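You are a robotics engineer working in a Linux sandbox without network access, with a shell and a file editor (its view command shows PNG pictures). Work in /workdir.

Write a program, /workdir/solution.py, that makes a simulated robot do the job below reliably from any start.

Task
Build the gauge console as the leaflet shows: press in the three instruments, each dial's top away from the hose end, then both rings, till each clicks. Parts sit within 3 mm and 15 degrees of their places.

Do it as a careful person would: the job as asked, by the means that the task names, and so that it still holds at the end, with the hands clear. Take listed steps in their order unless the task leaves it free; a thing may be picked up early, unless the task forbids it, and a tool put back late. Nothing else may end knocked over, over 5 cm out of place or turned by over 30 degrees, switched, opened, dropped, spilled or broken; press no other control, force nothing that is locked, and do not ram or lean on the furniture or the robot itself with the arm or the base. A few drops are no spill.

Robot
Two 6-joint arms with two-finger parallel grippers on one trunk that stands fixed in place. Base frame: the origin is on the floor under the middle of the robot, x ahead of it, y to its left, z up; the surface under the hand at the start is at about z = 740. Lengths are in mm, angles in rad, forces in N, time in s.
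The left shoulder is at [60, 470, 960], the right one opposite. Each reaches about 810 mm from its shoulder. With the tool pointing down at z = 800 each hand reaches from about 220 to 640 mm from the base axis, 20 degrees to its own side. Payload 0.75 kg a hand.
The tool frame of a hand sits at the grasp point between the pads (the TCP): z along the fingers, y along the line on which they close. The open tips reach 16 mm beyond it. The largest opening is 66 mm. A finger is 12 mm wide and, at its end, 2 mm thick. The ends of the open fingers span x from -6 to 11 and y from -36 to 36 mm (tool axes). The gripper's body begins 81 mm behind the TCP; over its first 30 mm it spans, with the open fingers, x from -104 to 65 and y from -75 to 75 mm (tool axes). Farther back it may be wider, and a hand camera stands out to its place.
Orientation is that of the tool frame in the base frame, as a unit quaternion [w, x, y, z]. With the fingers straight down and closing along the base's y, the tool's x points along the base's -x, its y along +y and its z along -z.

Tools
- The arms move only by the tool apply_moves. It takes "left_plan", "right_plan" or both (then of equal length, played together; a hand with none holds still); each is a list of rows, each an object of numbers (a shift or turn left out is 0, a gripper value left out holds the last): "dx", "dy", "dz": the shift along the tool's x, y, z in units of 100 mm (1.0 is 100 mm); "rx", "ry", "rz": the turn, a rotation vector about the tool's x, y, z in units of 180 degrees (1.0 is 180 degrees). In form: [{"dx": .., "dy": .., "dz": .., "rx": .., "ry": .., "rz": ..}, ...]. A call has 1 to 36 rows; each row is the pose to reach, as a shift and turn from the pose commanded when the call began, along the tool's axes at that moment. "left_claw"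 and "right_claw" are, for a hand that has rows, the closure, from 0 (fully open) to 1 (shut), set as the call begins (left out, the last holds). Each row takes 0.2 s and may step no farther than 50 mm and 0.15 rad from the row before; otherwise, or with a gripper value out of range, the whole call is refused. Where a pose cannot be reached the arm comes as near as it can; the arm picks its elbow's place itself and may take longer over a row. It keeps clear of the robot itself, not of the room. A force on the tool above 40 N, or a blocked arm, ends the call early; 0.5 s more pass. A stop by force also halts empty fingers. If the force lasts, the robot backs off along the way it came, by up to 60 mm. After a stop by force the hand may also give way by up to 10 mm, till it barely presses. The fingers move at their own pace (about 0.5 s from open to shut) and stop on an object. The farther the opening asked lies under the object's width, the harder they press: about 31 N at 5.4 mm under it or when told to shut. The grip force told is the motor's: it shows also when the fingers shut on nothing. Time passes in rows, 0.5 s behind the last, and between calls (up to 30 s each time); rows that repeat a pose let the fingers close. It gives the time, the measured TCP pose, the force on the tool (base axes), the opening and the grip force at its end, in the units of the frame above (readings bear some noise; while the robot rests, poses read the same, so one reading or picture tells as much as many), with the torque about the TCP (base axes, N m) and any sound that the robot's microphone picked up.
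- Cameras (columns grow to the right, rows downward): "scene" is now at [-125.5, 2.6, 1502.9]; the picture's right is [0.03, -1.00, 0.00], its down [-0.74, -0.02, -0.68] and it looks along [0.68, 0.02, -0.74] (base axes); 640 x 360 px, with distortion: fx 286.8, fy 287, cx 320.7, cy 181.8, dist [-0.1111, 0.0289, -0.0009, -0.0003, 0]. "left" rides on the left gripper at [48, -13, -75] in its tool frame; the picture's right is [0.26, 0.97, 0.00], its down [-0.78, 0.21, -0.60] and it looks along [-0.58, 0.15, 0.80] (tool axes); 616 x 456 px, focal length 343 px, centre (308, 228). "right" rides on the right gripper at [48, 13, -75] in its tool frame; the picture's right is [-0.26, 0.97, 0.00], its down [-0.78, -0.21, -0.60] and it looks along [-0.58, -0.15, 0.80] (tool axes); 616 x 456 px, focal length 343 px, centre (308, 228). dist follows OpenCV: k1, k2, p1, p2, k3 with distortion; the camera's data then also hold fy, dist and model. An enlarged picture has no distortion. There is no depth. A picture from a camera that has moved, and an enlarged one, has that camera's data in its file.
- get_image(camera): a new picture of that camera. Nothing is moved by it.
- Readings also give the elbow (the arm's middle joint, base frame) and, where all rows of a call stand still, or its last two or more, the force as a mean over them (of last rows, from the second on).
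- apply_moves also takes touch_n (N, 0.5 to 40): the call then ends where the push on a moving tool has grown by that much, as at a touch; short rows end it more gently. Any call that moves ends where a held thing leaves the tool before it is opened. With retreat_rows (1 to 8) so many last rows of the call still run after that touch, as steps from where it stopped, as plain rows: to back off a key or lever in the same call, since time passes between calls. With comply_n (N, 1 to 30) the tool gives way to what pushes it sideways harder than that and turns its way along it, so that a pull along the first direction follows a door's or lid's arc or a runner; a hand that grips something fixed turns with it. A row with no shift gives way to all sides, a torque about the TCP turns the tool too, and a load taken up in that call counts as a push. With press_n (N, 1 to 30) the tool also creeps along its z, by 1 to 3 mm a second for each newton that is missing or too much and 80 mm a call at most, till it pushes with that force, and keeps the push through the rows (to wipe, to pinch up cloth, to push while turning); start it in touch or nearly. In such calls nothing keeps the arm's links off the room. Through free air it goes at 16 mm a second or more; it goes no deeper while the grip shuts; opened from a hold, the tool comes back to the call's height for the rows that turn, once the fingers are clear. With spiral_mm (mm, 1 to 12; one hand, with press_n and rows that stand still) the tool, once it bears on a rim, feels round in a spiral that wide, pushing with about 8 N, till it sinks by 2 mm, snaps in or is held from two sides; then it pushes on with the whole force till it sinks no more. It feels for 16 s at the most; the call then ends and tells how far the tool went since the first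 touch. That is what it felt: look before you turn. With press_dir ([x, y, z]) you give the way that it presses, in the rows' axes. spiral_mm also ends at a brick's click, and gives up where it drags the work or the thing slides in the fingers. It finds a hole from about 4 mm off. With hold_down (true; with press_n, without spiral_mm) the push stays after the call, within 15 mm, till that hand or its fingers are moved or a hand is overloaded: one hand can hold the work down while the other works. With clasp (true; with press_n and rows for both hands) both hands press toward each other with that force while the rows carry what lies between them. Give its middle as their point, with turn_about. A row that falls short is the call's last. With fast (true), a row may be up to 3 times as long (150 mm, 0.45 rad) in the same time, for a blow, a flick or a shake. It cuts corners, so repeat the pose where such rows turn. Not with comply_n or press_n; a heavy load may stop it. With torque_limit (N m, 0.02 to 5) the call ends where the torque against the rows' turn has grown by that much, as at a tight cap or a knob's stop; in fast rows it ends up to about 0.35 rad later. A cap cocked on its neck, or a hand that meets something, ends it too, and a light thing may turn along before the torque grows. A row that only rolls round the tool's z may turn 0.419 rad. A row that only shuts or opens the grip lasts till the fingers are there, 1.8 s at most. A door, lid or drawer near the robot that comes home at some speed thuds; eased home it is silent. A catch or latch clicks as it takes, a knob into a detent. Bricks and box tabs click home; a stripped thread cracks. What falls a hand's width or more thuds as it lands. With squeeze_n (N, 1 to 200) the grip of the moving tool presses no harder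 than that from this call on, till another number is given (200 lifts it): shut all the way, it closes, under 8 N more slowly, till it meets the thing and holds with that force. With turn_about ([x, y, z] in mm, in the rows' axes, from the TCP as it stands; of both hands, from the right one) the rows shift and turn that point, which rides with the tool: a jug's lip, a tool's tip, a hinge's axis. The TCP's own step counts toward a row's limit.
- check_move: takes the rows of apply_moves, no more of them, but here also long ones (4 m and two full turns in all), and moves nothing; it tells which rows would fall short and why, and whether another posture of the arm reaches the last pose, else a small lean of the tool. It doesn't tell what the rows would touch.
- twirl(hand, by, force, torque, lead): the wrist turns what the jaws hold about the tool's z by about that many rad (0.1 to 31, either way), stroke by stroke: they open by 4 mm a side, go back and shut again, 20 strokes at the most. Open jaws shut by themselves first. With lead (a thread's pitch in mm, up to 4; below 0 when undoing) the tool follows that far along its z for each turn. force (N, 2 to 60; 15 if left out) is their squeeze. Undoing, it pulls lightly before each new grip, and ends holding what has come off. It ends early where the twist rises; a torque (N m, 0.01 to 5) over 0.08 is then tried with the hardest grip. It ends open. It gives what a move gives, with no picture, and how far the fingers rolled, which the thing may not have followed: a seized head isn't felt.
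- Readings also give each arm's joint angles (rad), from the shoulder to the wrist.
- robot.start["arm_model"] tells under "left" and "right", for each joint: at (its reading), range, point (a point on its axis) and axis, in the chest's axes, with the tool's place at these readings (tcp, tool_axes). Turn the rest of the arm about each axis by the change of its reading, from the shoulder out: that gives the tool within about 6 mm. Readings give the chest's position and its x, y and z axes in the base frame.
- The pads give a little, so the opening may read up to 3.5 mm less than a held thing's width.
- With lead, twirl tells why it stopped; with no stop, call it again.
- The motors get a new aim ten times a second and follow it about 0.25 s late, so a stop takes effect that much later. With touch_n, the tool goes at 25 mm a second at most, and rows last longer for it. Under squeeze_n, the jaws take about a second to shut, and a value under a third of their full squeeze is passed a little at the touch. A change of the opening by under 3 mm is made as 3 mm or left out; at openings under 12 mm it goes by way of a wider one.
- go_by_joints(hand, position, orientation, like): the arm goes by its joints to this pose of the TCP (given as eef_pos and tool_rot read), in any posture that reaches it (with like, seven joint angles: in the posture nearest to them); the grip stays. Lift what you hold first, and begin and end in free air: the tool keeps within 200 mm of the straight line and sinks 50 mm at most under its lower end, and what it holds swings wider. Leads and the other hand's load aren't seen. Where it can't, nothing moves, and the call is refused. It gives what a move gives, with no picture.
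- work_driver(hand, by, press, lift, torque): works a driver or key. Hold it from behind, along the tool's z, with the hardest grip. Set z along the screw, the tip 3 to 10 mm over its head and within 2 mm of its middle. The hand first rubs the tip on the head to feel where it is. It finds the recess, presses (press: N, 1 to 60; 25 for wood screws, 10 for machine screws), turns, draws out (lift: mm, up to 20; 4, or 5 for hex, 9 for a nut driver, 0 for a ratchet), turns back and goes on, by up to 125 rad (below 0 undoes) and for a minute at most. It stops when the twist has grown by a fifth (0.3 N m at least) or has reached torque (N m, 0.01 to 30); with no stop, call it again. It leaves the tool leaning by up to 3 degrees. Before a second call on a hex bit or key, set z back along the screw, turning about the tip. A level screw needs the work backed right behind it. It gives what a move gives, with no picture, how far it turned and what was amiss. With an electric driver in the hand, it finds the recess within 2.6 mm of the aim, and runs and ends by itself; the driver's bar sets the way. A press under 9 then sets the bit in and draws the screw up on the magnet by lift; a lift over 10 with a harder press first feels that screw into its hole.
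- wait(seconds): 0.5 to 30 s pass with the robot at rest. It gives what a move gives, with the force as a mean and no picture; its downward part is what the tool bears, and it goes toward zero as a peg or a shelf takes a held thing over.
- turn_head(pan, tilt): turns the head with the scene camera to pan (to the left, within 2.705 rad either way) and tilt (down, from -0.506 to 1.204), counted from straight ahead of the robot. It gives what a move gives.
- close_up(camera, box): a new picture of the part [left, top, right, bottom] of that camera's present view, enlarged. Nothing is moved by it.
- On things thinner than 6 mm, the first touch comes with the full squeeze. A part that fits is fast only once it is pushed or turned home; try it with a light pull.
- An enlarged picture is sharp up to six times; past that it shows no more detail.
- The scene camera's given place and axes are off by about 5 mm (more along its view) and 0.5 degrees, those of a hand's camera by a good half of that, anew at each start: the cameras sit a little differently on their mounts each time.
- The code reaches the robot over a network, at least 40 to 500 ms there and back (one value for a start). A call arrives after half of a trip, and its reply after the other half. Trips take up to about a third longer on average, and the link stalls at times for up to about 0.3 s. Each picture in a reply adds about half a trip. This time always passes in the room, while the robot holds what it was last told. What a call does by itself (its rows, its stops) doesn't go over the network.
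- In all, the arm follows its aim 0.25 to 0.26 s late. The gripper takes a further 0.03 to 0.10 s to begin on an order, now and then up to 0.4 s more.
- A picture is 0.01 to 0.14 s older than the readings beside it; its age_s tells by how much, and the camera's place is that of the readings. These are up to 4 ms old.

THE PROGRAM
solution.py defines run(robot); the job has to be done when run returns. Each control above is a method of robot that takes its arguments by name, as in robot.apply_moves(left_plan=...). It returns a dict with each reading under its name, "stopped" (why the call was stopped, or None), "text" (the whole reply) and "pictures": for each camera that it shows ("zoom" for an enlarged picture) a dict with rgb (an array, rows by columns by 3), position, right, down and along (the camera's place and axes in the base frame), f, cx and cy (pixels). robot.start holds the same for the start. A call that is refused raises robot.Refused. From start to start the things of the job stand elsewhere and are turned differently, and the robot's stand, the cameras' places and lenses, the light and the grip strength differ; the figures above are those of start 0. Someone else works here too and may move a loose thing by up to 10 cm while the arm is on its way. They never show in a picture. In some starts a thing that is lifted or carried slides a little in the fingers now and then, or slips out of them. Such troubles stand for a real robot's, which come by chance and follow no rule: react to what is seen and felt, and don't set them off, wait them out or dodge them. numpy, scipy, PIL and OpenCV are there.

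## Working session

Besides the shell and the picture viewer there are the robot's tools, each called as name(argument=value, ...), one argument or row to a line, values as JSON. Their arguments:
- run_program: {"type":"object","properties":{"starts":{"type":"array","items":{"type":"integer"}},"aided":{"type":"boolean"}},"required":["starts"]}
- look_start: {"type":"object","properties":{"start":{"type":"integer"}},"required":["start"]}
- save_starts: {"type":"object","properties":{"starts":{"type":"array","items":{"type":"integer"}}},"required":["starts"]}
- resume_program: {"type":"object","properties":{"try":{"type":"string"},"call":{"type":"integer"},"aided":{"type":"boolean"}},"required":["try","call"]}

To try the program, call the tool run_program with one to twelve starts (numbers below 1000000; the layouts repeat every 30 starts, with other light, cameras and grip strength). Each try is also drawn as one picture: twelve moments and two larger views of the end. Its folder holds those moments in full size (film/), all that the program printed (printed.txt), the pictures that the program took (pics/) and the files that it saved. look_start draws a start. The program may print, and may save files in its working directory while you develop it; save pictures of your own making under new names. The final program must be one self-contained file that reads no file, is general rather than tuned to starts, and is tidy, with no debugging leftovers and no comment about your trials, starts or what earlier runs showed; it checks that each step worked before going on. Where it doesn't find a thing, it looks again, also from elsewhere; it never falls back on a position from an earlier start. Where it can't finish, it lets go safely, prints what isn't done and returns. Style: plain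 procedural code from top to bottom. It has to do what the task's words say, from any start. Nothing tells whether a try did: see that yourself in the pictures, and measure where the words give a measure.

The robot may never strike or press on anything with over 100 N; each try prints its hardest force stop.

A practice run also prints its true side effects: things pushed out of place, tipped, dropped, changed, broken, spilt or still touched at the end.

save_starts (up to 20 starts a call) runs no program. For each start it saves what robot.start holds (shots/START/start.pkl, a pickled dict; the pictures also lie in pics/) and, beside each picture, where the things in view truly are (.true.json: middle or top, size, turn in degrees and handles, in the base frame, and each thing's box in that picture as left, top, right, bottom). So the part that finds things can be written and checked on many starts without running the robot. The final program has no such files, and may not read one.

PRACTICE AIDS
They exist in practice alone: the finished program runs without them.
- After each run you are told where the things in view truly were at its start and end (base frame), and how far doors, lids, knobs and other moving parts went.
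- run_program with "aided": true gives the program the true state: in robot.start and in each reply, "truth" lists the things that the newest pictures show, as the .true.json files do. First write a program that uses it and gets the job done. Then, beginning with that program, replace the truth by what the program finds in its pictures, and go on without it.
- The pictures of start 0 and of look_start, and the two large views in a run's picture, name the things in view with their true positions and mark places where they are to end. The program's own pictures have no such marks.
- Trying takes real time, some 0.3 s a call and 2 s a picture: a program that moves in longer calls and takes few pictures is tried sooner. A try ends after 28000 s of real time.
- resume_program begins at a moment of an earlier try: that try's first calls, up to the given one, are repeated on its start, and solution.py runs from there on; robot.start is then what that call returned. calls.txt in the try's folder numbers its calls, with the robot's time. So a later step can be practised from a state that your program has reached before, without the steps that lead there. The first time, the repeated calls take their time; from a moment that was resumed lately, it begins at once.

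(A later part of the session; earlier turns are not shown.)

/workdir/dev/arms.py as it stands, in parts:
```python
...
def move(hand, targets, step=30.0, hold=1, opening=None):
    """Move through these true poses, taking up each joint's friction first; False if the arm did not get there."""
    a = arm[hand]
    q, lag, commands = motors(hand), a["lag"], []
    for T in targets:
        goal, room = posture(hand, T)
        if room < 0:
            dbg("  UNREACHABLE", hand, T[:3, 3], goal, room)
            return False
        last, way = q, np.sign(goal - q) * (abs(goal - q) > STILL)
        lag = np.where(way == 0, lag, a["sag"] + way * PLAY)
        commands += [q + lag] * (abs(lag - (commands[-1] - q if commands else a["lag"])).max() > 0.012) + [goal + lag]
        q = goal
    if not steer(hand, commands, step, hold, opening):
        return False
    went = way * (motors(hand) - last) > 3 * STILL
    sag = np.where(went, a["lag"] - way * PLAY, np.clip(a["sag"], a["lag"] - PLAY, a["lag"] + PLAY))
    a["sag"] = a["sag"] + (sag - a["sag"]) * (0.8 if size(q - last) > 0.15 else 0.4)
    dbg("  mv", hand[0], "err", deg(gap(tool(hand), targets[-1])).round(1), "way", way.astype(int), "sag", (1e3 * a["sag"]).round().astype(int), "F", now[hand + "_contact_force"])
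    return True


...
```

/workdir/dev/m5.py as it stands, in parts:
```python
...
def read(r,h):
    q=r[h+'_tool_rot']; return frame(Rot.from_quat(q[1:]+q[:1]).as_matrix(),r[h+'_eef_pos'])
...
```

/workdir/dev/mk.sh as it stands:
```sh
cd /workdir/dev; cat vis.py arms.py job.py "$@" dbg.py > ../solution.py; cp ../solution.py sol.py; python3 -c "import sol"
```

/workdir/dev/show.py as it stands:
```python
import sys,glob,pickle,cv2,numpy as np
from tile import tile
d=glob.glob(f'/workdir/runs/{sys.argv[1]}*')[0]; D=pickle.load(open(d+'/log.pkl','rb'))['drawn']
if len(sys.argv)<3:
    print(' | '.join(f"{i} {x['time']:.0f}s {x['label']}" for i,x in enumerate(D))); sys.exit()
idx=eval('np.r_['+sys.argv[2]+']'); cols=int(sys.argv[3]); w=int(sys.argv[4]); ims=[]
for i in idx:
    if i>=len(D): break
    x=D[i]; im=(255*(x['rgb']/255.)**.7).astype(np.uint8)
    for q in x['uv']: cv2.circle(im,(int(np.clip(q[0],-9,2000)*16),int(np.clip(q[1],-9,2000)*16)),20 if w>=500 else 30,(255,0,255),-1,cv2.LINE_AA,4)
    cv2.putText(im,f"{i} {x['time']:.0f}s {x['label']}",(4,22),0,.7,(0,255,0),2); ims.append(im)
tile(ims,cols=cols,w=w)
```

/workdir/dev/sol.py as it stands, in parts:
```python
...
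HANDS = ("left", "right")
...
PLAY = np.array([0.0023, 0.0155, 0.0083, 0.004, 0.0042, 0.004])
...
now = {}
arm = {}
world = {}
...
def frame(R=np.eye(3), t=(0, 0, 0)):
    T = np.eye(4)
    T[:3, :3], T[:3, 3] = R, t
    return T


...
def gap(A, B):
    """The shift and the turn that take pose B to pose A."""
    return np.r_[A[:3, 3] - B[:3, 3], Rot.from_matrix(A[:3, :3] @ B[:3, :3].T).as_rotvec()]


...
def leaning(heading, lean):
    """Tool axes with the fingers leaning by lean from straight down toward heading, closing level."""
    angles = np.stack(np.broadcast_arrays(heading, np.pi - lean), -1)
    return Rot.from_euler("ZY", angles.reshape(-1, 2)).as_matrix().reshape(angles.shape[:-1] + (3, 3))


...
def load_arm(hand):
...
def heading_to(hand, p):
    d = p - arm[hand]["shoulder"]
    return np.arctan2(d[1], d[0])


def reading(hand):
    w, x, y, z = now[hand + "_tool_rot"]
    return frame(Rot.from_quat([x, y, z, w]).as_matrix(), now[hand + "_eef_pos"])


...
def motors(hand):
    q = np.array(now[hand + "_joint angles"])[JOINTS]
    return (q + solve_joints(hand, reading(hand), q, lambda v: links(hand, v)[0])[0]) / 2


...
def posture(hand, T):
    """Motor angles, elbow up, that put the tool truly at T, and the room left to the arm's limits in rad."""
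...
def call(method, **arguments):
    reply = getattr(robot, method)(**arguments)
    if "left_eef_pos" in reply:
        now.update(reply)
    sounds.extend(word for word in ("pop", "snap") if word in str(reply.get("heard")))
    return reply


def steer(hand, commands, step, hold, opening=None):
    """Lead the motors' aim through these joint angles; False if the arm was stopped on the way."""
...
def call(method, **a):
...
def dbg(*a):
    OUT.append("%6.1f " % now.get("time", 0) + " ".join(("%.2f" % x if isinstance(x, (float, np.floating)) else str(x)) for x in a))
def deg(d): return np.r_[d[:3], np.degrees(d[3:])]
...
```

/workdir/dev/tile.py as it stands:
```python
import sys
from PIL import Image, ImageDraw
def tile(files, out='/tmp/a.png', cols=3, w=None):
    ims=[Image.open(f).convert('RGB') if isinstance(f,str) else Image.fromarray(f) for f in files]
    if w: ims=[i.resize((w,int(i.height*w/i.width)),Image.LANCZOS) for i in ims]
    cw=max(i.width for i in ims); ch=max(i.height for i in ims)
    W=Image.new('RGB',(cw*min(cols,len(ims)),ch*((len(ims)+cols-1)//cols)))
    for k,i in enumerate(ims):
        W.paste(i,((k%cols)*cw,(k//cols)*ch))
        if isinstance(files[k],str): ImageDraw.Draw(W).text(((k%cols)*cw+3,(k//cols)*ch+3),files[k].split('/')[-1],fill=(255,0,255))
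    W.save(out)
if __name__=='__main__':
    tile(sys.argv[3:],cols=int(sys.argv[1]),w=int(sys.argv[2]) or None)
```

run_program(
  starts=[1],
  aided=true,
)

```text
start 1: the program crashed; ended at 0 s after 0 calls; force stops 0; side effects: none; picture: runs/012_start1/film.png
truly, at the start (base frame, mm): pressure gauge capsule middle [530.0, 145.0, 765.0], turned -40.0 degrees; depth gauge capsule middle [510.0, -100.0, 763.0], turned -155.0 degrees; compass capsule middle [565.0, -175.0, 765.0], turned -60.0 degrees; gauge guard ring middle [590.0, 225.0, 756.0], turned 90.0 degrees; compass bezel middle [610.0, -95.0, 756.0], turned 90.0 degrees; console boot middle [560.0, 20.0, 760.0], turned -90.0 degrees; console job board middle [565.0, 20.0, 750.0], turned -90.0 degrees
truly, at the end (base frame, mm): pressure gauge capsule middle [530.0, 145.0, 765.0], turned -40.0 degrees; depth gauge capsule middle [510.0, -100.0, 763.0], turned -155.0 degrees; compass capsule middle [565.0, -175.0, 765.0], turned -60.0 degrees; gauge guard ring middle [590.0, 225.0, 756.0], turned 90.0 degrees; compass bezel middle [610.0, -95.0, 756.0], turned 90.0 degrees; console boot middle [560.0, 20.0, 760.0], turned -90.0 degrees; console job board middle [565.0, 20.0, 750.0], turned -90.0 degrees
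Traceback (most recent call last):
  File "solution.py", line 1021, in run
    _run(r)
    ~~~~^^^
  File "solution.py", line 983, in run
    park(hand)
    ~~~~^^^^^^
  File "solution.py", line 582, in park
    arm[hand]["parked"] = move(hand, [frame(leaning(heading_to(hand, P), 0.1), P)], step=40, hold=0, opening=66)
                          ~~~~^^^^^^^^^^^^^^^^^^^^^^^^^^^^^^^^^^^^^^^^^^^^^^^^^^^^^^^^^^^^^^^^^^^^^^^^^^^^^^^^^^
  File "solution.py", line 545, in move
    commands += [q + lag] * (abs(lag - (commands[-1] - q if commands else a["lag"])).max() > 0.012) + [goal + lag]
                ~~~~~~~~~~^~~~~~~~~~~~~~~~~~~~~~~~~~~~~~~~~~~~~~~~~~~~~~~~~~~~~~~~~~~~~~~~~~~~~~~~~
TypeError: can't multiply sequence by non-int of type 'numpy.bool'
```

```bash
cd /workdir/dev; python3 - <<'E'
s=open('arms.py').read()
s=s.replace('''        lag = np.where(way == 0, lag, a["sag"] + way * PLAY)
        commands += [q + lag] * (abs(lag - (commands[-1] - q if commands else a["lag"])).max() > 0.012) + [goal + lag]
        q = goal
''','''        slack = np.where(way == 0, 0, a["sag"] + way * PLAY - lag)
        lag = lag + slack
        commands += [q + lag, goal + lag] if abs(slack).max() > 0.012 else [goal + lag]
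        q = goal
''')
open('arms.py','w').write(s)
E
sh mk.sh
```

```text
(no output)
```

run_program(
  starts=[1],
  aided=true,
)

```text
start 1: the program ran to its end; ended at 161 s after 127 calls; force stops 0; side effects: none; picture: runs/013_start1/film.png
truly, at the start (base frame, mm): pressure gauge capsule middle [530.0, 145.0, 765.0], turned -40.0 degrees; depth gauge capsule middle [510.0, -100.0, 763.0], turned -155.0 degrees; compass capsule middle [565.0, -175.0, 765.0], turned -60.0 degrees; gauge guard ring middle [590.0, 225.0, 756.0], turned 90.0 degrees; compass bezel middle [610.0, -95.0, 756.0], turned 90.0 degrees; console boot middle [560.0, 20.0, 760.0], turned -90.0 degrees; console job board middle [565.0, 20.0, 750.0], turned -90.0 degrees
truly, at the end (base frame, mm): pressure gauge capsule middle [526.0, 20.0, 772.0], turned -89.0 degrees; depth gauge capsule middle [583.0, 20.0, 776.0], turned -89.0 degrees; compass capsule middle [565.0, -175.0, 765.0], turned -60.0 degrees; gauge guard ring middle [590.0, 225.0, 756.0], turned 90.0 degrees; compass bezel middle [610.0, -95.0, 756.0], turned 90.0 degrees; blue hose middle [502.0, -405.0, 744.0]; red hose middle [502.0, -523.0, 744.0]; blue hose plug middle [607.0, -373.0, 747.0], turned -90.0 degrees; blue hose plug middle [607.0, -437.0, 747.0], turned -90.0 degrees; red hose plug middle [607.0, -491.0, 747.0], turned -90.0 degrees; red hose plug middle [607.0, -555.0, 747.0], turned -90.0 degrees; green hose middle [502.0, -641.0, 744.0]; green hose plug middle [607.0, -609.0, 747.0], turned -90.0 degrees; console boot middle [561.0, 21.0, 760.0], turned -90.0 degrees; console job board middle [565.0, 20.0, 750.0], turned -90.0 degrees
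Not done: depth gauge, compass, guard ring, compass bezel
```

```bash
cd /workdir/dev; cat > lg.sh <<'E'
# usage: lg.sh RUN t0 t1 [exclude regex]
awk -v a=$2 -v b=$3 '$1>=a && $1<=b' /workdir/runs/$1*/dbg.txt | grep -v -E "${4:-XXXX}" | tr -s ' ' | sed 's/\[ /[/g; s/ \]/]/g' | cut -c1-200
E
sh lg.sh 013 0 52 " mv "; sh lg.sh 013 52 130;  python3 show.py 013
```

```text
 8.7 fingers left 0.77 [-4.12 0.07 -4.04 0.01 0.04 0.04]
 11.4 sight left was off [1.56 17.36 -10.63 4.77 -5.07 -3.45] worst 8.25
 17.0 sight left was off [-2.9 -8.77 10.3 1.39 -3.19 -0.86] worst 3.50
 20.6 sight left was off [-1.93 -4.29 -0.57 0.23 -0.08 0.15] worst 4.58
 23.5 sight left was off [0.87 -0.42 -0.24 0.24 0.41 -0.03] worst 4.75
 26.1 sight left was off [0.51 0.16 1.16 0.36 0.42 -0.11] worst 4.98
 26.1 errors [-2.01 -0.65 -0.15 7.8 -1.04 1.03 0.18 0.21 0.68] [11.14 4.64 4.74 0.31 -0.15 -0.25]
 33.1 fingers right 0.76 [0.34 -0.39 1.02 0.09 0.08 -0.17]
 36.0 sight right was off [-14.28 6.85 -4.38 0.22 0.9 2.66] worst 0.09
 41.3 sight right was off [-0.85 1.77 0.06 -0.14 -0.06 0.22] worst 0.50
 44.9 sight right was off [1.44 -0.73 1.21 -0.24 -0. 0.] worst 0.76
 47.8 sight right was off [-0.22 -0.18 -0.25 -0.17 0.1 0.1] worst 0.83
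 50.2 sight right was off [-0.15 0.4 -0.38 0.01 -0.02 0.07] worst 0.84
 50.2 errors [-0.29 -0.16 0.04 -0.83 -0.81 2.39 0.09 0.04 0.19] [2.83 -0.08 1.7 0.12 0.01 -0.08]
 52.2 mv r err [2.2 -0.5 -2.1 -0.2 -0.3 -0.6] way [0 -1 -1 -1 1 1] sag [4 -25 24 0 -22 -8] F [0.7, 1.0, -2.3]
 55.0 mv r err [-1.1 2.2 1.7 0.7 -0.8 0.5] way [-1 -1 1 -1 1 1] sag [1 -15 16 -6 -11 -1] F [3.2, 1.5, 0.2]
 55.0 spot pressure gauge [539.97 140.6 751.] 0.77
 55.0 PLAN pressure gauge left home ease 15.9 lean 20 [534.47 14.6 757.3] 43.37 -0.22
 58.1 mv l err [0.3 -3.5 -5.1 0.8 0.3 -0.7] way [1 1 -1 -1 -1 1] sag [-1 -14 16 -8 -8 12] F [-3.1, 2.8, 0.0]
 59.6 mv l err [2.4 1. -0.7 0.3 -0.1 0.2] way [-1 1 1 -1 -1 1] sag [0 -17 20 -5 -10 10] F [0.2, 0.4, 2.0]
 59.6 part [542.76 139.61 753.15] yaw 46 tilt 4.4 off [-3.65 2.94 37.16] T[530 145 765] -40 0
 61.2 mv l err [1.4 -0.5 1.6 -0.3 -0. 0.] way [1 1 -1 -1 -1 1] sag [1 -17 22 -8 -10 12] F [-2.7, 2.9, 1.5]
 61.2 part [541.99 139.77 753.96] yaw 49 tilt 0.4 off [2.15 -0.87 12.75] T[530 145 765] -40 0
 62.5 mv l err [1. 0.3 0.7 -0.2 -0.3 -0.2] way [1 1 -1 -1 0 1] sag [1 -16 21 -8 -10 14] F [-3.3, 2.9, 1.4]
 62.5 part [542.2 140.05 753.82] yaw 49 tilt 0.3 off [0.97 -0.1 0.83] T[530 145 765] -40 0
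 64.3 width 51.00 29.40
 65.7 mv l err [-1.7 -0.5 -4.4 0. 0.5 -0.1] way [0 -1 -1 1 1 -1] sag [1 -19 21 -11 -10 15] F [0.5, -1.2, -4.5]
 65.7 held [-1.01 -0.12 -0.82 0.2 0.52 0.21]
 65.7 watch -6.80 [10.45 68.79 270. 1.05 0.65]
 70.9 mv r err [3.4 2.4 -8.1 -0.3 0.9 -0.2] way [0 1 1 1 -1 -1] sag [1 -36 46 -6 -23 -13] F [1.5, 0.2, 1.2]
 70.9 boot by watcher [-0.27 0.45 0.55 0.01 -0.14 -0.06]
 74.2 mv l err [-1.7 -0.6 -6. 0.8 0.5 0.1] way [0 0 0 0 0 0] sag [1 -19 24 -8 -15 12] F [-4.4, 5.7, -1.4]
 74.2 at None off [-1.97 1.7 17.58 0.35 0.04 0.94] model [-2. -0.12 19.34] T[523 20 790] -89 0
 76.0 mv l err [-0.2 -0.4 -7.1 0.7 0.5 0.2] way [-1 1 -1 1 1 -1] sag [1 -31 39 -6 -24 9] F [-5.2, 5.7, -1.5]
 76.0 at 5 off [-0.88 -0.86 9.6 0.55 0.64 0.26] model [-0.54 0.06 9.27] T[525 19 782] -90 1
 78.1 mv l err [-0.2 -0.6 -6.3 0.2 0.5 0.2] way [-1 -1 1 0 -1 -1] sag [1 -39 47 -6 -28 7] F [5.8, -5.8, -3.0]
 78.1 at 4 off [-0.34 -0.74 9.21 0.2 0.4 -0.05] model [-0.55 -0.44 8.97] T[525 19 781] -90 1
 80.9 mv l err [0.3 0.4 2.8 0.1 0.2 -0.2] way [0 1 1 0 -1 0] sag [1 -38 50 -6 -32 7] F [-2.3, 1.1, 9.7]
 80.9 at -2 off [0.13 -0.33 0.31 -0.14 0.21 0.2] model [0.2 0.42 0.83] T[525 20 772] -90 0
 82.3 bear 10 [-1.6, 1.2, 10.6] [0.13, 0.21, 0.02] 51.00
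 83.6 bear 16 [-4.4, 3.9, 13.0] [-0.09, -0.06, 0.02] 51.00
 85.2 ! apply_moves None [] {'heard': 'snap'}
 85.2 bear 21 [2.0, -0.3, 18.9] [-0.21, -0.1, -0.03] 51.00
 86.8 bear 12 [4.5, -3.3, 14.7] [-0.02, 0.21, 0.02] 51.00
 88.6 bear 5 [-4.5, 4.5, 0.7] [-0.2, 0.04, 0.0] 51.00
 91.7 mv l err [-0.3 0.3 -1.4 -0. -0.2 -0.3] way [0 -1 -1 0 1 0] sag [1 -36 43 -6 -27 7] F [1.5, -0.8, -2.5]
 91.7 seated True [-0.61 0.19 -0.36 -0.2 -0.03 -0.02] T[524 20 772] -90 0
 94.9 mv l err [-4.1 0.8 1.6 -0.5 -1.6 -0.] way [-1 -1 1 -1 -1 1] sag [-3 -10 18 -2 -4 2] F [2.0, -1.5, 0.1]
 98.7 mv r err [-4.5 -2. 1.5 0.4 -1. 0.6] way [-1 -1 1 -1 -1 1] sag [2 -12 23 -6 -8 -4] F [1.5, 0.2, 0.8]
 98.7 spot depth gauge [518.97 -106.9 751.] 0.84
 98.7 PLAN depth gauge right home ease 10.1 lean 42 [592.47 14.38 757.3] -65.13 -0.22
 102.8 mv r err [1.6 3. -3. -0.8 0.6 0.9] way [1 1 -1 -1 1 1] sag [1 -33 54 -7 -18 22] F [-2.9, -5.2, 1.0]
 104.3 mv r err [1. -1.8 0.5 -0.3 0.1 -0.4] way [-1 1 1 -1 -1 1] sag [2 -34 58 -7 -23 23] F [-0.6, 0.1, -0.2]
 104.3 part [518.66 -105.53 752.16] yaw -65 tilt 0.0 off [1.42 -2.1 39.36] T[510 -100 763] -155 0
 105.7 mv r err [-1.2 -2.7 -2.2 -0.2 0.3 -0.1] way [1 1 1 0 -1 1] sag [2 -32 51 -7 -21 22] F [-0.3, 1.2, 0.9]
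 105.7 part [518.6 -105.89 751.49] yaw -65 tilt 0.1 off [-1.3 -2.44 10.51] T[510 -100 763] -155 0
 107.0 mv r err [0.7 0.3 2.9 0.3 -0.1 -0.2] way [1 1 -1 0 -1 1] sag [3 -31 52 -8 -21 22] F [-2.9, -3.9, 2.1]
 107.0 part [518.74 -105.84 751.75] yaw -65 tilt 0.1 off [0.63 0.4 2.62] T[510 -100 763] -155 0
 108.4 mv r err [-0.5 -1.6 -3. -0.2 0.2 0.2] way [1 1 1 0 -1 0] sag [3 -30 48 -8 -19 22] F [-2.9, -3.7, 0.4]
 108.4 part [518.82 -106.1 751.34] yaw -65 tilt 0.1 off [-0.72 -1.4 -2.64] T[510 -100 763] -155 0
 109.7 mv r err [1.1 0. 0.8 0.1 -0.2 -0.1] way [1 1 -1 0 1 0] sag [4 -31 49 -8 -19 22] F [-2.2, -2.2, 1.6]
 109.7 part [518.76 -105.75 751.32] yaw -65 tilt 0.1 off [1.26 -0.27 0.81] T[510 -100 763] -155 0
 111.5 width 44.60 29.20
 112.6 mv r err [-1.4 -0.3 -4. -0.2 0.6 -0.1] way [0 -1 1 1 1 -1] sag [4 -35 52 -8 -21 24] F [4.5, 5.0, -3.0]
 112.6 held [-0.99 0.32 -1.87 -0.18 0.49 0.24]
 112.6 watch -16.71 [1.76 127.78 320. -0.79 0.65]
 117.1 mv l err [2.3 0.9 -6.1 0.2 1. 0.2] way [0 1 1 1 -1 -1] sag [-3 -19 26 -1 -9 -2] F [0.9, -0.1, 1.4]
 117.1 boot by watcher [-0.82 1.44 -0.38 0.65 -0.58 -0.48]
 121.7 mv r err [-0.8 -2.8 -6.2 -0.3 1.4 -0.6] way [0 1 1 -1 -1 1] sag [4 -39 57 -17 -30 28] F [-1.7, -2.3, 1.2]
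 121.7 at None off [-2.72 -3.2 18.38 0.29 1.76 -1.04] model [-1.59 -2.97 19.] T[580 18 788] -91 1
 123.5 mv r err [-1.2 -1.1 -6.3 -0.3 1. -0.3] way [1 1 0 -1 -1 1] sag [4 -45 67 -23 -36 30] F [-4.1, -5.4, 1.4]
 123.5 at 5 off [-1.46 -0.97 10.31 -0.38 0.71 -0.5] model [-1.74 -1.27 9.94] T[581 20 780] -90 1
 125.8 mv r err [-0.8 -0.4 -4.9 0.1 0.7 -0.4] way [-1 -1 1 -1 -1 0] sag [4 -49 70 -27 -38 31] F [5.5, 6.3, -3.4]
 125.8 at 4 off [-1.56 -0.52 10.74 0.32 0.67 -0.49] model [-1.17 -0.33 10.34] T[581 21 780] -90 1
 127.6 mv r err [1. 1.7 1.1 0.2 -0.3 0.5] way [1 -1 -1 -1 0 -1] sag [5 -50 73 -30 -38 36] F [2.0, 0.8, -2.5]
 127.6 at 4 off [0.28 2.39 16.62 0.16 0.57 0.53] model [1.12 1.88 16.38] T[583 23 786] -89 0
 129.3 mv r err [-1.3 -0.5 -3. 0. 0.3 0.2] way [1 -1 1 -1 -1 1] sag [5 -50 68 -32 -35 38] F [5.8, 5.9, -3.5]
 129.3 at 4 off [-0.89 -0.91 11.6 0.07 -0.3 0.06] model [-1.56 -0.5 12.3] T[582 20 781] -90 1
0 6s boot 0.85 0.24 | 1 9s fingers 0.77 | 2 11s boot 0.73 | 3 17s boot 0.78 | 4 21s boot 0.74 | 5 24s boot 0.77 | 6 26s boot 0.64 | 7 33s fingers 0.76 | 8 36s boot 0.87 | 9 41s boot 0.87 | 10 45s boot 0.87 | 11 48s boot 0.89 | 12 50s boot 0.76 | 13 55s pressure 0.36 0.35 | 14 60s pressure 0.35 0.54 | 15 61s pressure 0.38 0.58 | 16 62s pressure 0.40 0.56 | 17 66s pressure 0.37 0.57 | 18 71s boot 0.85 | 19 74s pressure 0.51 0.86 | 20 76s pressure 0.53 0.86 | 21 78s pressure 0.56 0.86 | 22 81s pressure 0.49 0.85 | 23 92s pressure 0.56 0.79 | 24 99s depth ga 0.81 0.73 | 25 104s depth ga 0.79 1.05 | 26 106s depth ga 0.70 1.00 | 27 107s depth ga 0.76 0.92 | 28 108s depth ga 0.68 0.89 | 29 110s depth ga 0.69 0.92 | 30 113s depth ga 0.70 0.91 | 31 117s boot 0.68 | 32 122s depth ga 0.35 0.97 | 33 124s depth ga 0.40 1.02 | 34 126s depth ga 0.42 1.04 | 35 128s depth ga 0.45 1.04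 | 36 129s depth ga 0.37 1.03 | 37 132s depth ga 0.38 1.04 | 38 134s depth ga 0.35 1.03 | 39 137s depth ga 0.37 1.04 | 40 139s depth ga 0.42 1.03 | 41 142s depth ga 0.45 1.03 | 42 143s depth ga 0.39 0.99 | 43 146s depth ga 0.35 1.02 | 44 157s depth ga 0.29 0.04 | 45 157s depth ga 0.30 0.04 | 46 157s depth ga 0.27 0.03 | 47 157s depth ga 0.31 0.04 | 48 157s depth ga 0.28 0.04 | 49 157s depth ga 0.33 0.03 | 50 157s depth ga 0.30 0.03
```

```bash
cd /workdir/dev; sh lg.sh 013 130 158 | head -24; python3 show.py 013 14,16,17,20,26,29,31,33,37,39,41,43 4 470
```

```text
 131.9 mv r err [3.6 2.9 13.4 0.3 -1.1 0.1] way [-1 1 -1 0 0 0] sag [4 -47 79 -32 -39 41] F [-10.1, -10.0, 7.2]
 131.9 at -2 off [4.06 3.4 11.96 -0. -0.5 0.21] model [4.28 3.01 11.43] T[586 24 781] -90 1
 134.4 mv r err [-1. -2. -4.4 -0.1 0.1 -0.2] way [0 -1 1 -1 -1 1] sag [4 -46 71 -28 -35 36] F [2.1, 3.8, -2.2]
 134.4 at 4 off [-0.35 -1.72 11.71 0.17 -0.6 -0.36] model [-1.1 -2.04 10.9] T[582 19 780] -90 1
 136.6 mv r err [-0.2 1. 1.2 0.1 0.3 -0.3] way [-1 1 -1 1 1 -1] sag [4 -49 78 -31 -41 36] F [-4.2, -4.3, 0.7]
 136.6 at 4 off [-1.11 0.75 15.42 -0.01 1.17 -0.02] model [-0.32 1.1 16.48] T[582 21 784] -90 1
 138.7 mv r err [2.2 1.3 11.4 0.5 -0.6 0.3] way [1 1 1 -1 -1 1] sag [4 -42 78 -33 -41 41] F [-8.0, -6.4, 13.0]
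 138.7 at -2 off [2.37 3.19 10.15 0.67 -1.09 0.17] model [2.5 1.55 9.43] T[585 22 779] -90 1
 141.5 mv r err [-1.2 -0.9 -6.2 0.1 0.2 -0.1] way [-1 -1 1 1 1 -1] sag [5 -43 72 -31 -35 36] F [5.7, 6.7, -1.8]
 141.5 at 4 off [-1.32 0.1 9.62 0.22 0.13 0.33] model [-1.24 -0.8 9.12] T[582 18 777] -90 1
 143.0 mv r err [-0.6 2.3 4.3 -0.1 0.1 0.1] way [1 -1 -1 0 1 0] sag [3 -44 80 -31 -42 36] F [-0.8, -1.6, -2.9]
 143.0 at 4 off [0.36 -1.08 18.32 -0.13 -0.38 -0.34] model [-0.72 2.24 19.56] T[583 21 788] -90 1
 145.9 mv r err [3.3 0.4 11.7 0.2 -0.8 0.] way [-1 1 -1 0 -1 0] sag [4 -39 83 -31 -45 37] F [-15.9, -15.2, 13.5]
 145.9 at -2 off [3.45 1.77 10.61 0.09 -0.69 0.09] model [3.8 0.5 9.72] T[585 22 780] -90 1
 151.5 mv l err [3.7 1.7 5.2 -0.4 -1. -0.6] way [1 -1 1 -1 -1 1] sag [5 -11 30 -3 -5 15] F [3.2, -0.6, 0.0]
 153.5 mv r err [-0.4 -2.3 -10.7 -0.5 0.6 -0.] way [0 -1 -1 1 1 -1] sag [4 -44 82 -32 -44 38] F [1.5, 1.6, -3.3]
 156.9 mv r err [-10.2 -5.9 -9.2 -0.4 -0.7 -1.4] way [-1 -1 1 1 1 -1] sag [0 -21 29 -18 -7 8] F [2.1, 1.7, -0.4]
 156.9 spot depth gauge [599.97 13.1 751.] 0.70
 156.9 spot depth gauge [599.97 13.1 751.] 0.71
 156.9 spot depth gauge [599.97 13.1 751.] 0.70
 156.9 spot depth gauge [599.97 13.1 751.] 0.70
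 156.9 spot depth gauge [599.97 13.1 751.] 0.71
 156.9 spot depth gauge [599.97 13.1 751.] 0.70
 156.9 spot depth gauge [599.97 13.1 751.] 0.70
```

View /tmp/a.png

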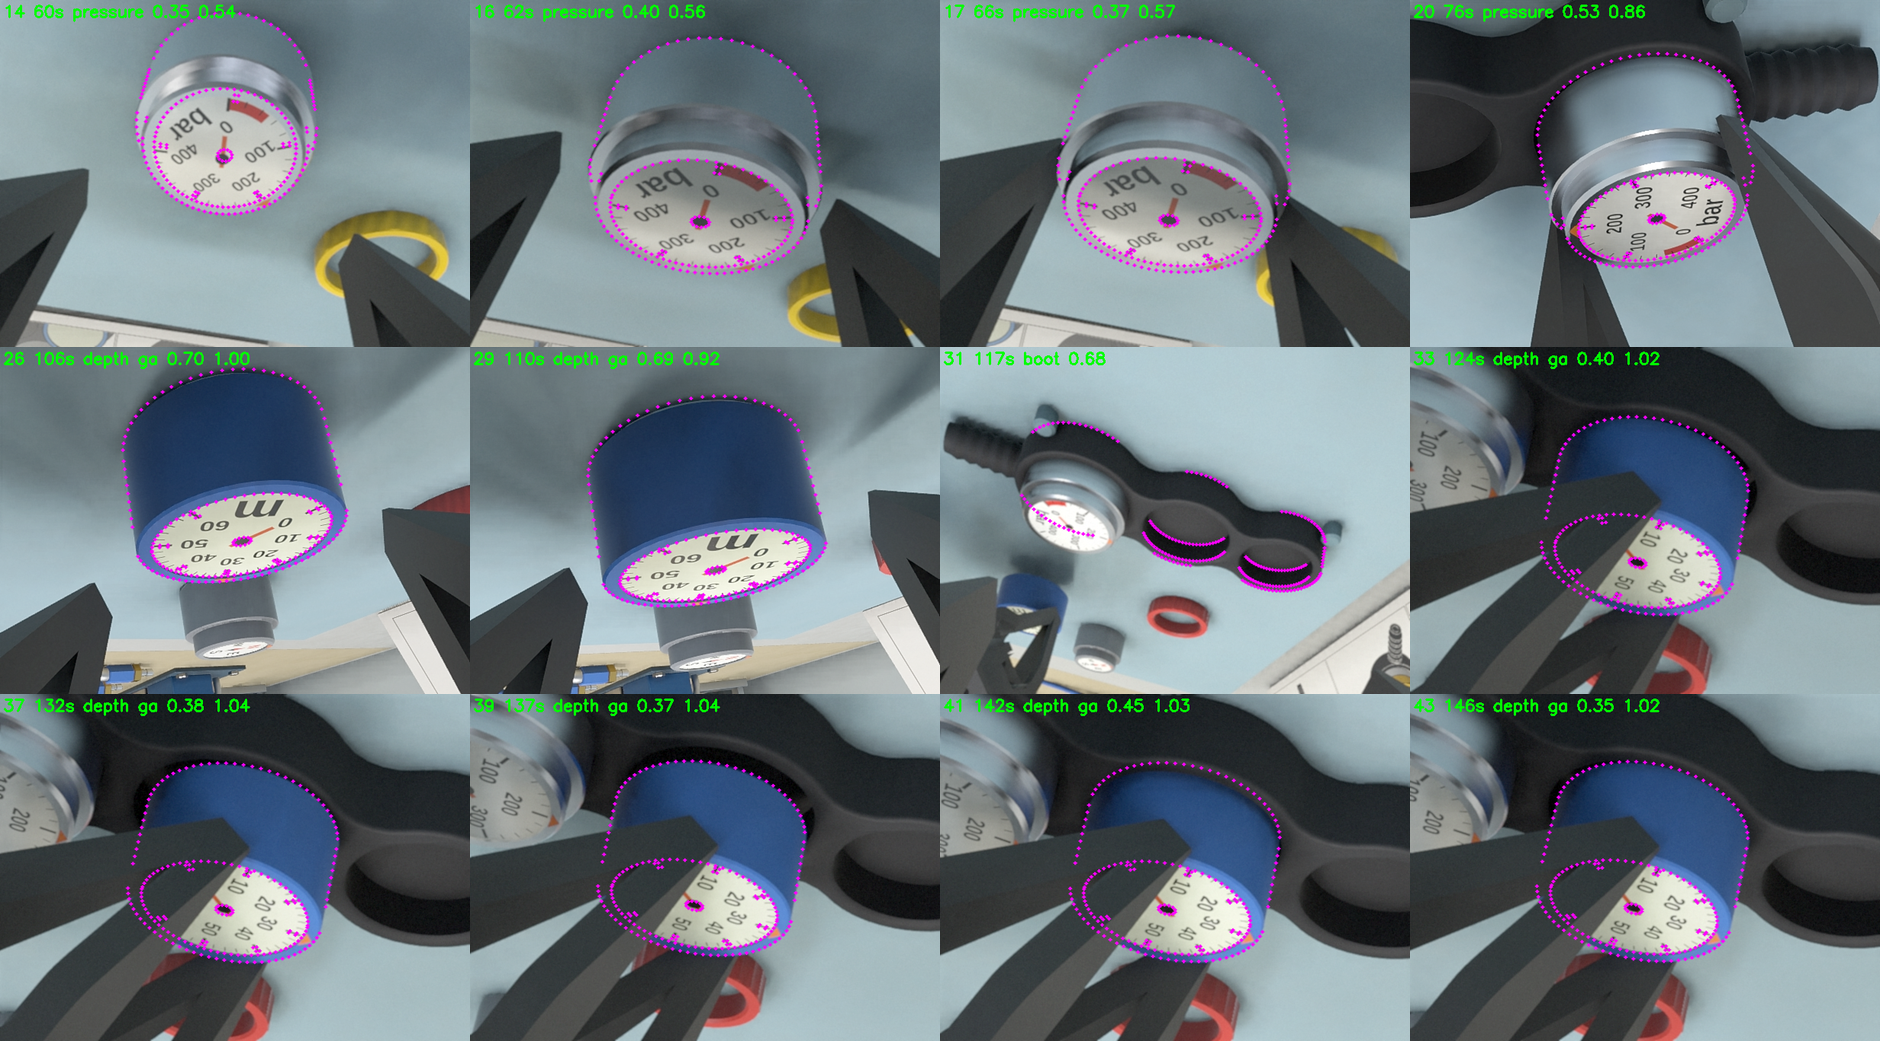

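```bash
cd /workdir/dev; cat > e8.py <<'E'

def run(r):
    global robot
    robot = r
    now.update(r.start)
    rng = np.random.default_rng(int(now["left_eef_pos"][2] * 10))
    rec = world["rec"] = []
    for h in HANDS:
        load_arm(h)
    for h in HANDS[::-1]:
        P = np.array([370, arm[h]["shoulder"][1] * 0.72, 950]); T = frame(leaning(heading_to(h, P), 0.1), P)
        x, y, z, w = Rot.from_matrix(T[:3, :3]).as_quat()
        rep = call("go_by_joints", hand=h, position=P.tolist(), orientation=[w, x, y, z])
        arm[h]["lag"] = posture(h, T)[0] - motors(h)
        dbg(h, "anchor", deg(gap(reading(h), T)), arm[h]["lag"] * 1e3)
    def go(h, aim, tag, hold=1, step=30):
        q0 = motors(h); a0 = q0 + arm[h]["lag"]
        steer(h, [] if aim is None else [aim], step, hold)
        rec.append((h, tag, a0, a0 if aim is None else aim, q0, motors(h), now[h + "_contact_force"], now[h + "_moment"]))
    for h in HANDS:
        s = np.sign(arm[h]["shoulder"][1]); home = motors(h)
        for k in range(22):
            while True:
                P = np.array([rng.uniform(470, 640), rng.uniform(-80, 200) * s, rng.uniform(850, 900)])
                q, room = posture(h, frame(leaning(heading_to(h, P) + rng.uniform(-.6, .6), rng.uniform(.2, .9)), P))
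                if room > 0.25: break
            go(h, q, "big")
            if k % 2: go(h, None, "zero", 2)
        P = np.array([600, 20 * s, 865.])
        for k in range(36):
            T = frame(leaning(heading_to(h, P), 0.72), P + rng.normal(0, 1, 3) * [2, 2, 12])
            go(h, posture(h, T)[0], "small", hold=(1, 6)[k % 2], step=6)
            if k % 3 == 0: go(h, None, "zero", 2)
        go(h, home, "big")
E
sh mk.sh e8.py
```

```text
(no output)
```

run_program(
  starts=[1,2,3],
)

```text
start 1: the program ran to its end; ended at 294 s after 166 calls; force stops 0; side effects: none; picture: runs/014_start1/film.png
truly, at the start (base frame, mm): pressure gauge capsule middle [530.0, 145.0, 765.0], turned -40.0 degrees; depth gauge capsule middle [510.0, -100.0, 763.0], turned -155.0 degrees; compass capsule middle [565.0, -175.0, 765.0], turned -60.0 degrees; gauge guard ring middle [590.0, 225.0, 756.0], turned 90.0 degrees; compass bezel middle [610.0, -95.0, 756.0], turned 90.0 degrees; console boot middle [560.0, 20.0, 760.0], turned -90.0 degrees; console job board middle [565.0, 20.0, 750.0], turned -90.0 degrees
truly, at the end (base frame, mm): pressure gauge capsule middle [530.0, 145.0, 765.0], turned -40.0 degrees; depth gauge capsule middle [510.0, -100.0, 763.0], turned -155.0 degrees; compass capsule middle [565.0, -175.0, 765.0], turned -60.0 degrees; gauge guard ring middle [590.0, 225.0, 756.0], turned 90.0 degrees; compass bezel middle [610.0, -95.0, 756.0], turned 90.0 degrees; blue hose middle [502.0, -405.0, 744.0]; red hose middle [502.0, -523.0, 744.0]; blue hose plug middle [607.0, -373.0, 747.0], turned -90.0 degrees; blue hose plug middle [607.0, -437.0, 747.0], turned -90.0 degrees; green hose middle [502.0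, -641.0, 744.0]; green hose plug middle [607.0, -609.0, 747.0], turned -90.0 degrees; console boot middle [560.0, 20.0, 760.0], turned -90.0 degrees; console job board middle [565.0, 20.0, 750.0], turned -90.0 degrees

start 2: the program ran to its end; ended at 336 s after 167 calls; force stops 0; side effects: none; picture: runs/014_start2/film.png
truly, at the start (base frame, mm): pressure gauge capsule middle [530.0, 145.0, 765.0], turned -40.0 degrees; depth gauge capsule middle [510.0, -100.0, 763.0], turned -155.0 degrees; compass capsule middle [565.0, -175.0, 765.0], turned -60.0 degrees; gauge guard ring middle [590.0, 225.0, 756.0], turned 90.0 degrees; compass bezel middle [610.0, -95.0, 756.0], turned 90.0 degrees; console boot middle [560.0, 20.0, 760.0], turned -90.0 degrees; console job board middle [565.0, 20.0, 750.0], turned -90.0 degrees; blue hose middle [502.0, -405.0, 744.0]; blue hose plug middle [607.0, -373.0, 747.0], turned -90.0 degrees; blue hose plug middle [607.0, -437.0, 747.0], turned -90.0 degrees
truly, at the end (base frame, mm): pressure gauge capsule middle [530.0, 145.0, 765.0], turned -40.0 degrees; depth gauge capsule middle [510.0, -100.0, 763.0], turned -155.0 degrees; compass capsule middle [635.0, -157.0, 765.0], turned -62.0 degrees; gauge guard ring middle [590.0, 225.0, 756.0], turned 90.0 degrees; compass bezel middle [610.0, -95.0, 756.0], turned 90.0 degrees; blue hose middle [502.0, -405.0, 744.0]; red hose middle [502.0, -523.0, 744.0]; blue hose plug middle [607.0, -373.0, 747.0], turned -90.0 degrees; blue hose plug middle [607.0, -437.0, 747.0], turned -90.0 degrees; green hose middle [502.0, -641.0, 744.0]; green hose plug middle [607.0, -609.0, 747.0], turned -90.0 degrees; console boot middle [560.0, 20.0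, 760.0], turned -90.0 degrees; console job board middle [565.0, 20.0, 750.0], turned -90.0 degrees

start 3: the program ran to its end; ended at 310 s after 166 calls; force stops 0; side effects: none; picture: runs/014_start3/film.png
truly, at the start (base frame, mm): pressure gauge capsule middle [530.0, 145.0, 765.0], turned -40.0 degrees; depth gauge capsule middle [510.0, -100.0, 763.0], turned -155.0 degrees; compass capsule middle [565.0, -175.0, 765.0], turned -60.0 degrees; gauge guard ring middle [590.0, 225.0, 756.0], turned 90.0 degrees; compass bezel middle [610.0, -95.0, 756.0], turned 90.0 degrees; console boot middle [560.0, 20.0, 760.0], turned -90.0 degrees; console job board middle [565.0, 20.0, 750.0], turned -90.0 degrees
truly, at the end (base frame, mm): pressure gauge capsule middle [472.0, 122.0, 765.0], turned -41.0 degrees; depth gauge capsule middle [510.0, -100.0, 763.0], turned -155.0 degrees; compass capsule middle [565.0, -175.0, 765.0], turned -60.0 degrees; gauge guard ring middle [590.0, 225.0, 756.0], turned 90.0 degrees; compass bezel middle [610.0, -95.0, 756.0], turned 90.0 degrees; blue hose middle [502.0, -405.0, 744.0]; red hose middle [502.0, -523.0, 744.0]; blue hose plug middle [608.0, -373.0, 747.0], turned -90.0 degrees; red hose plug middle [608.0, -555.0, 747.0], turned -90.0 degrees; green hose middle [503.0, -641.0, 744.0]; green hose plug middle [608.0, -609.0, 747.0], turned -90.0 degrees; console boot middle [560.0, 20.0, 760.0], turned -90.0 degrees; console job board middle [565.0, 20.0, 750.0], turned -90.0 degrees
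```

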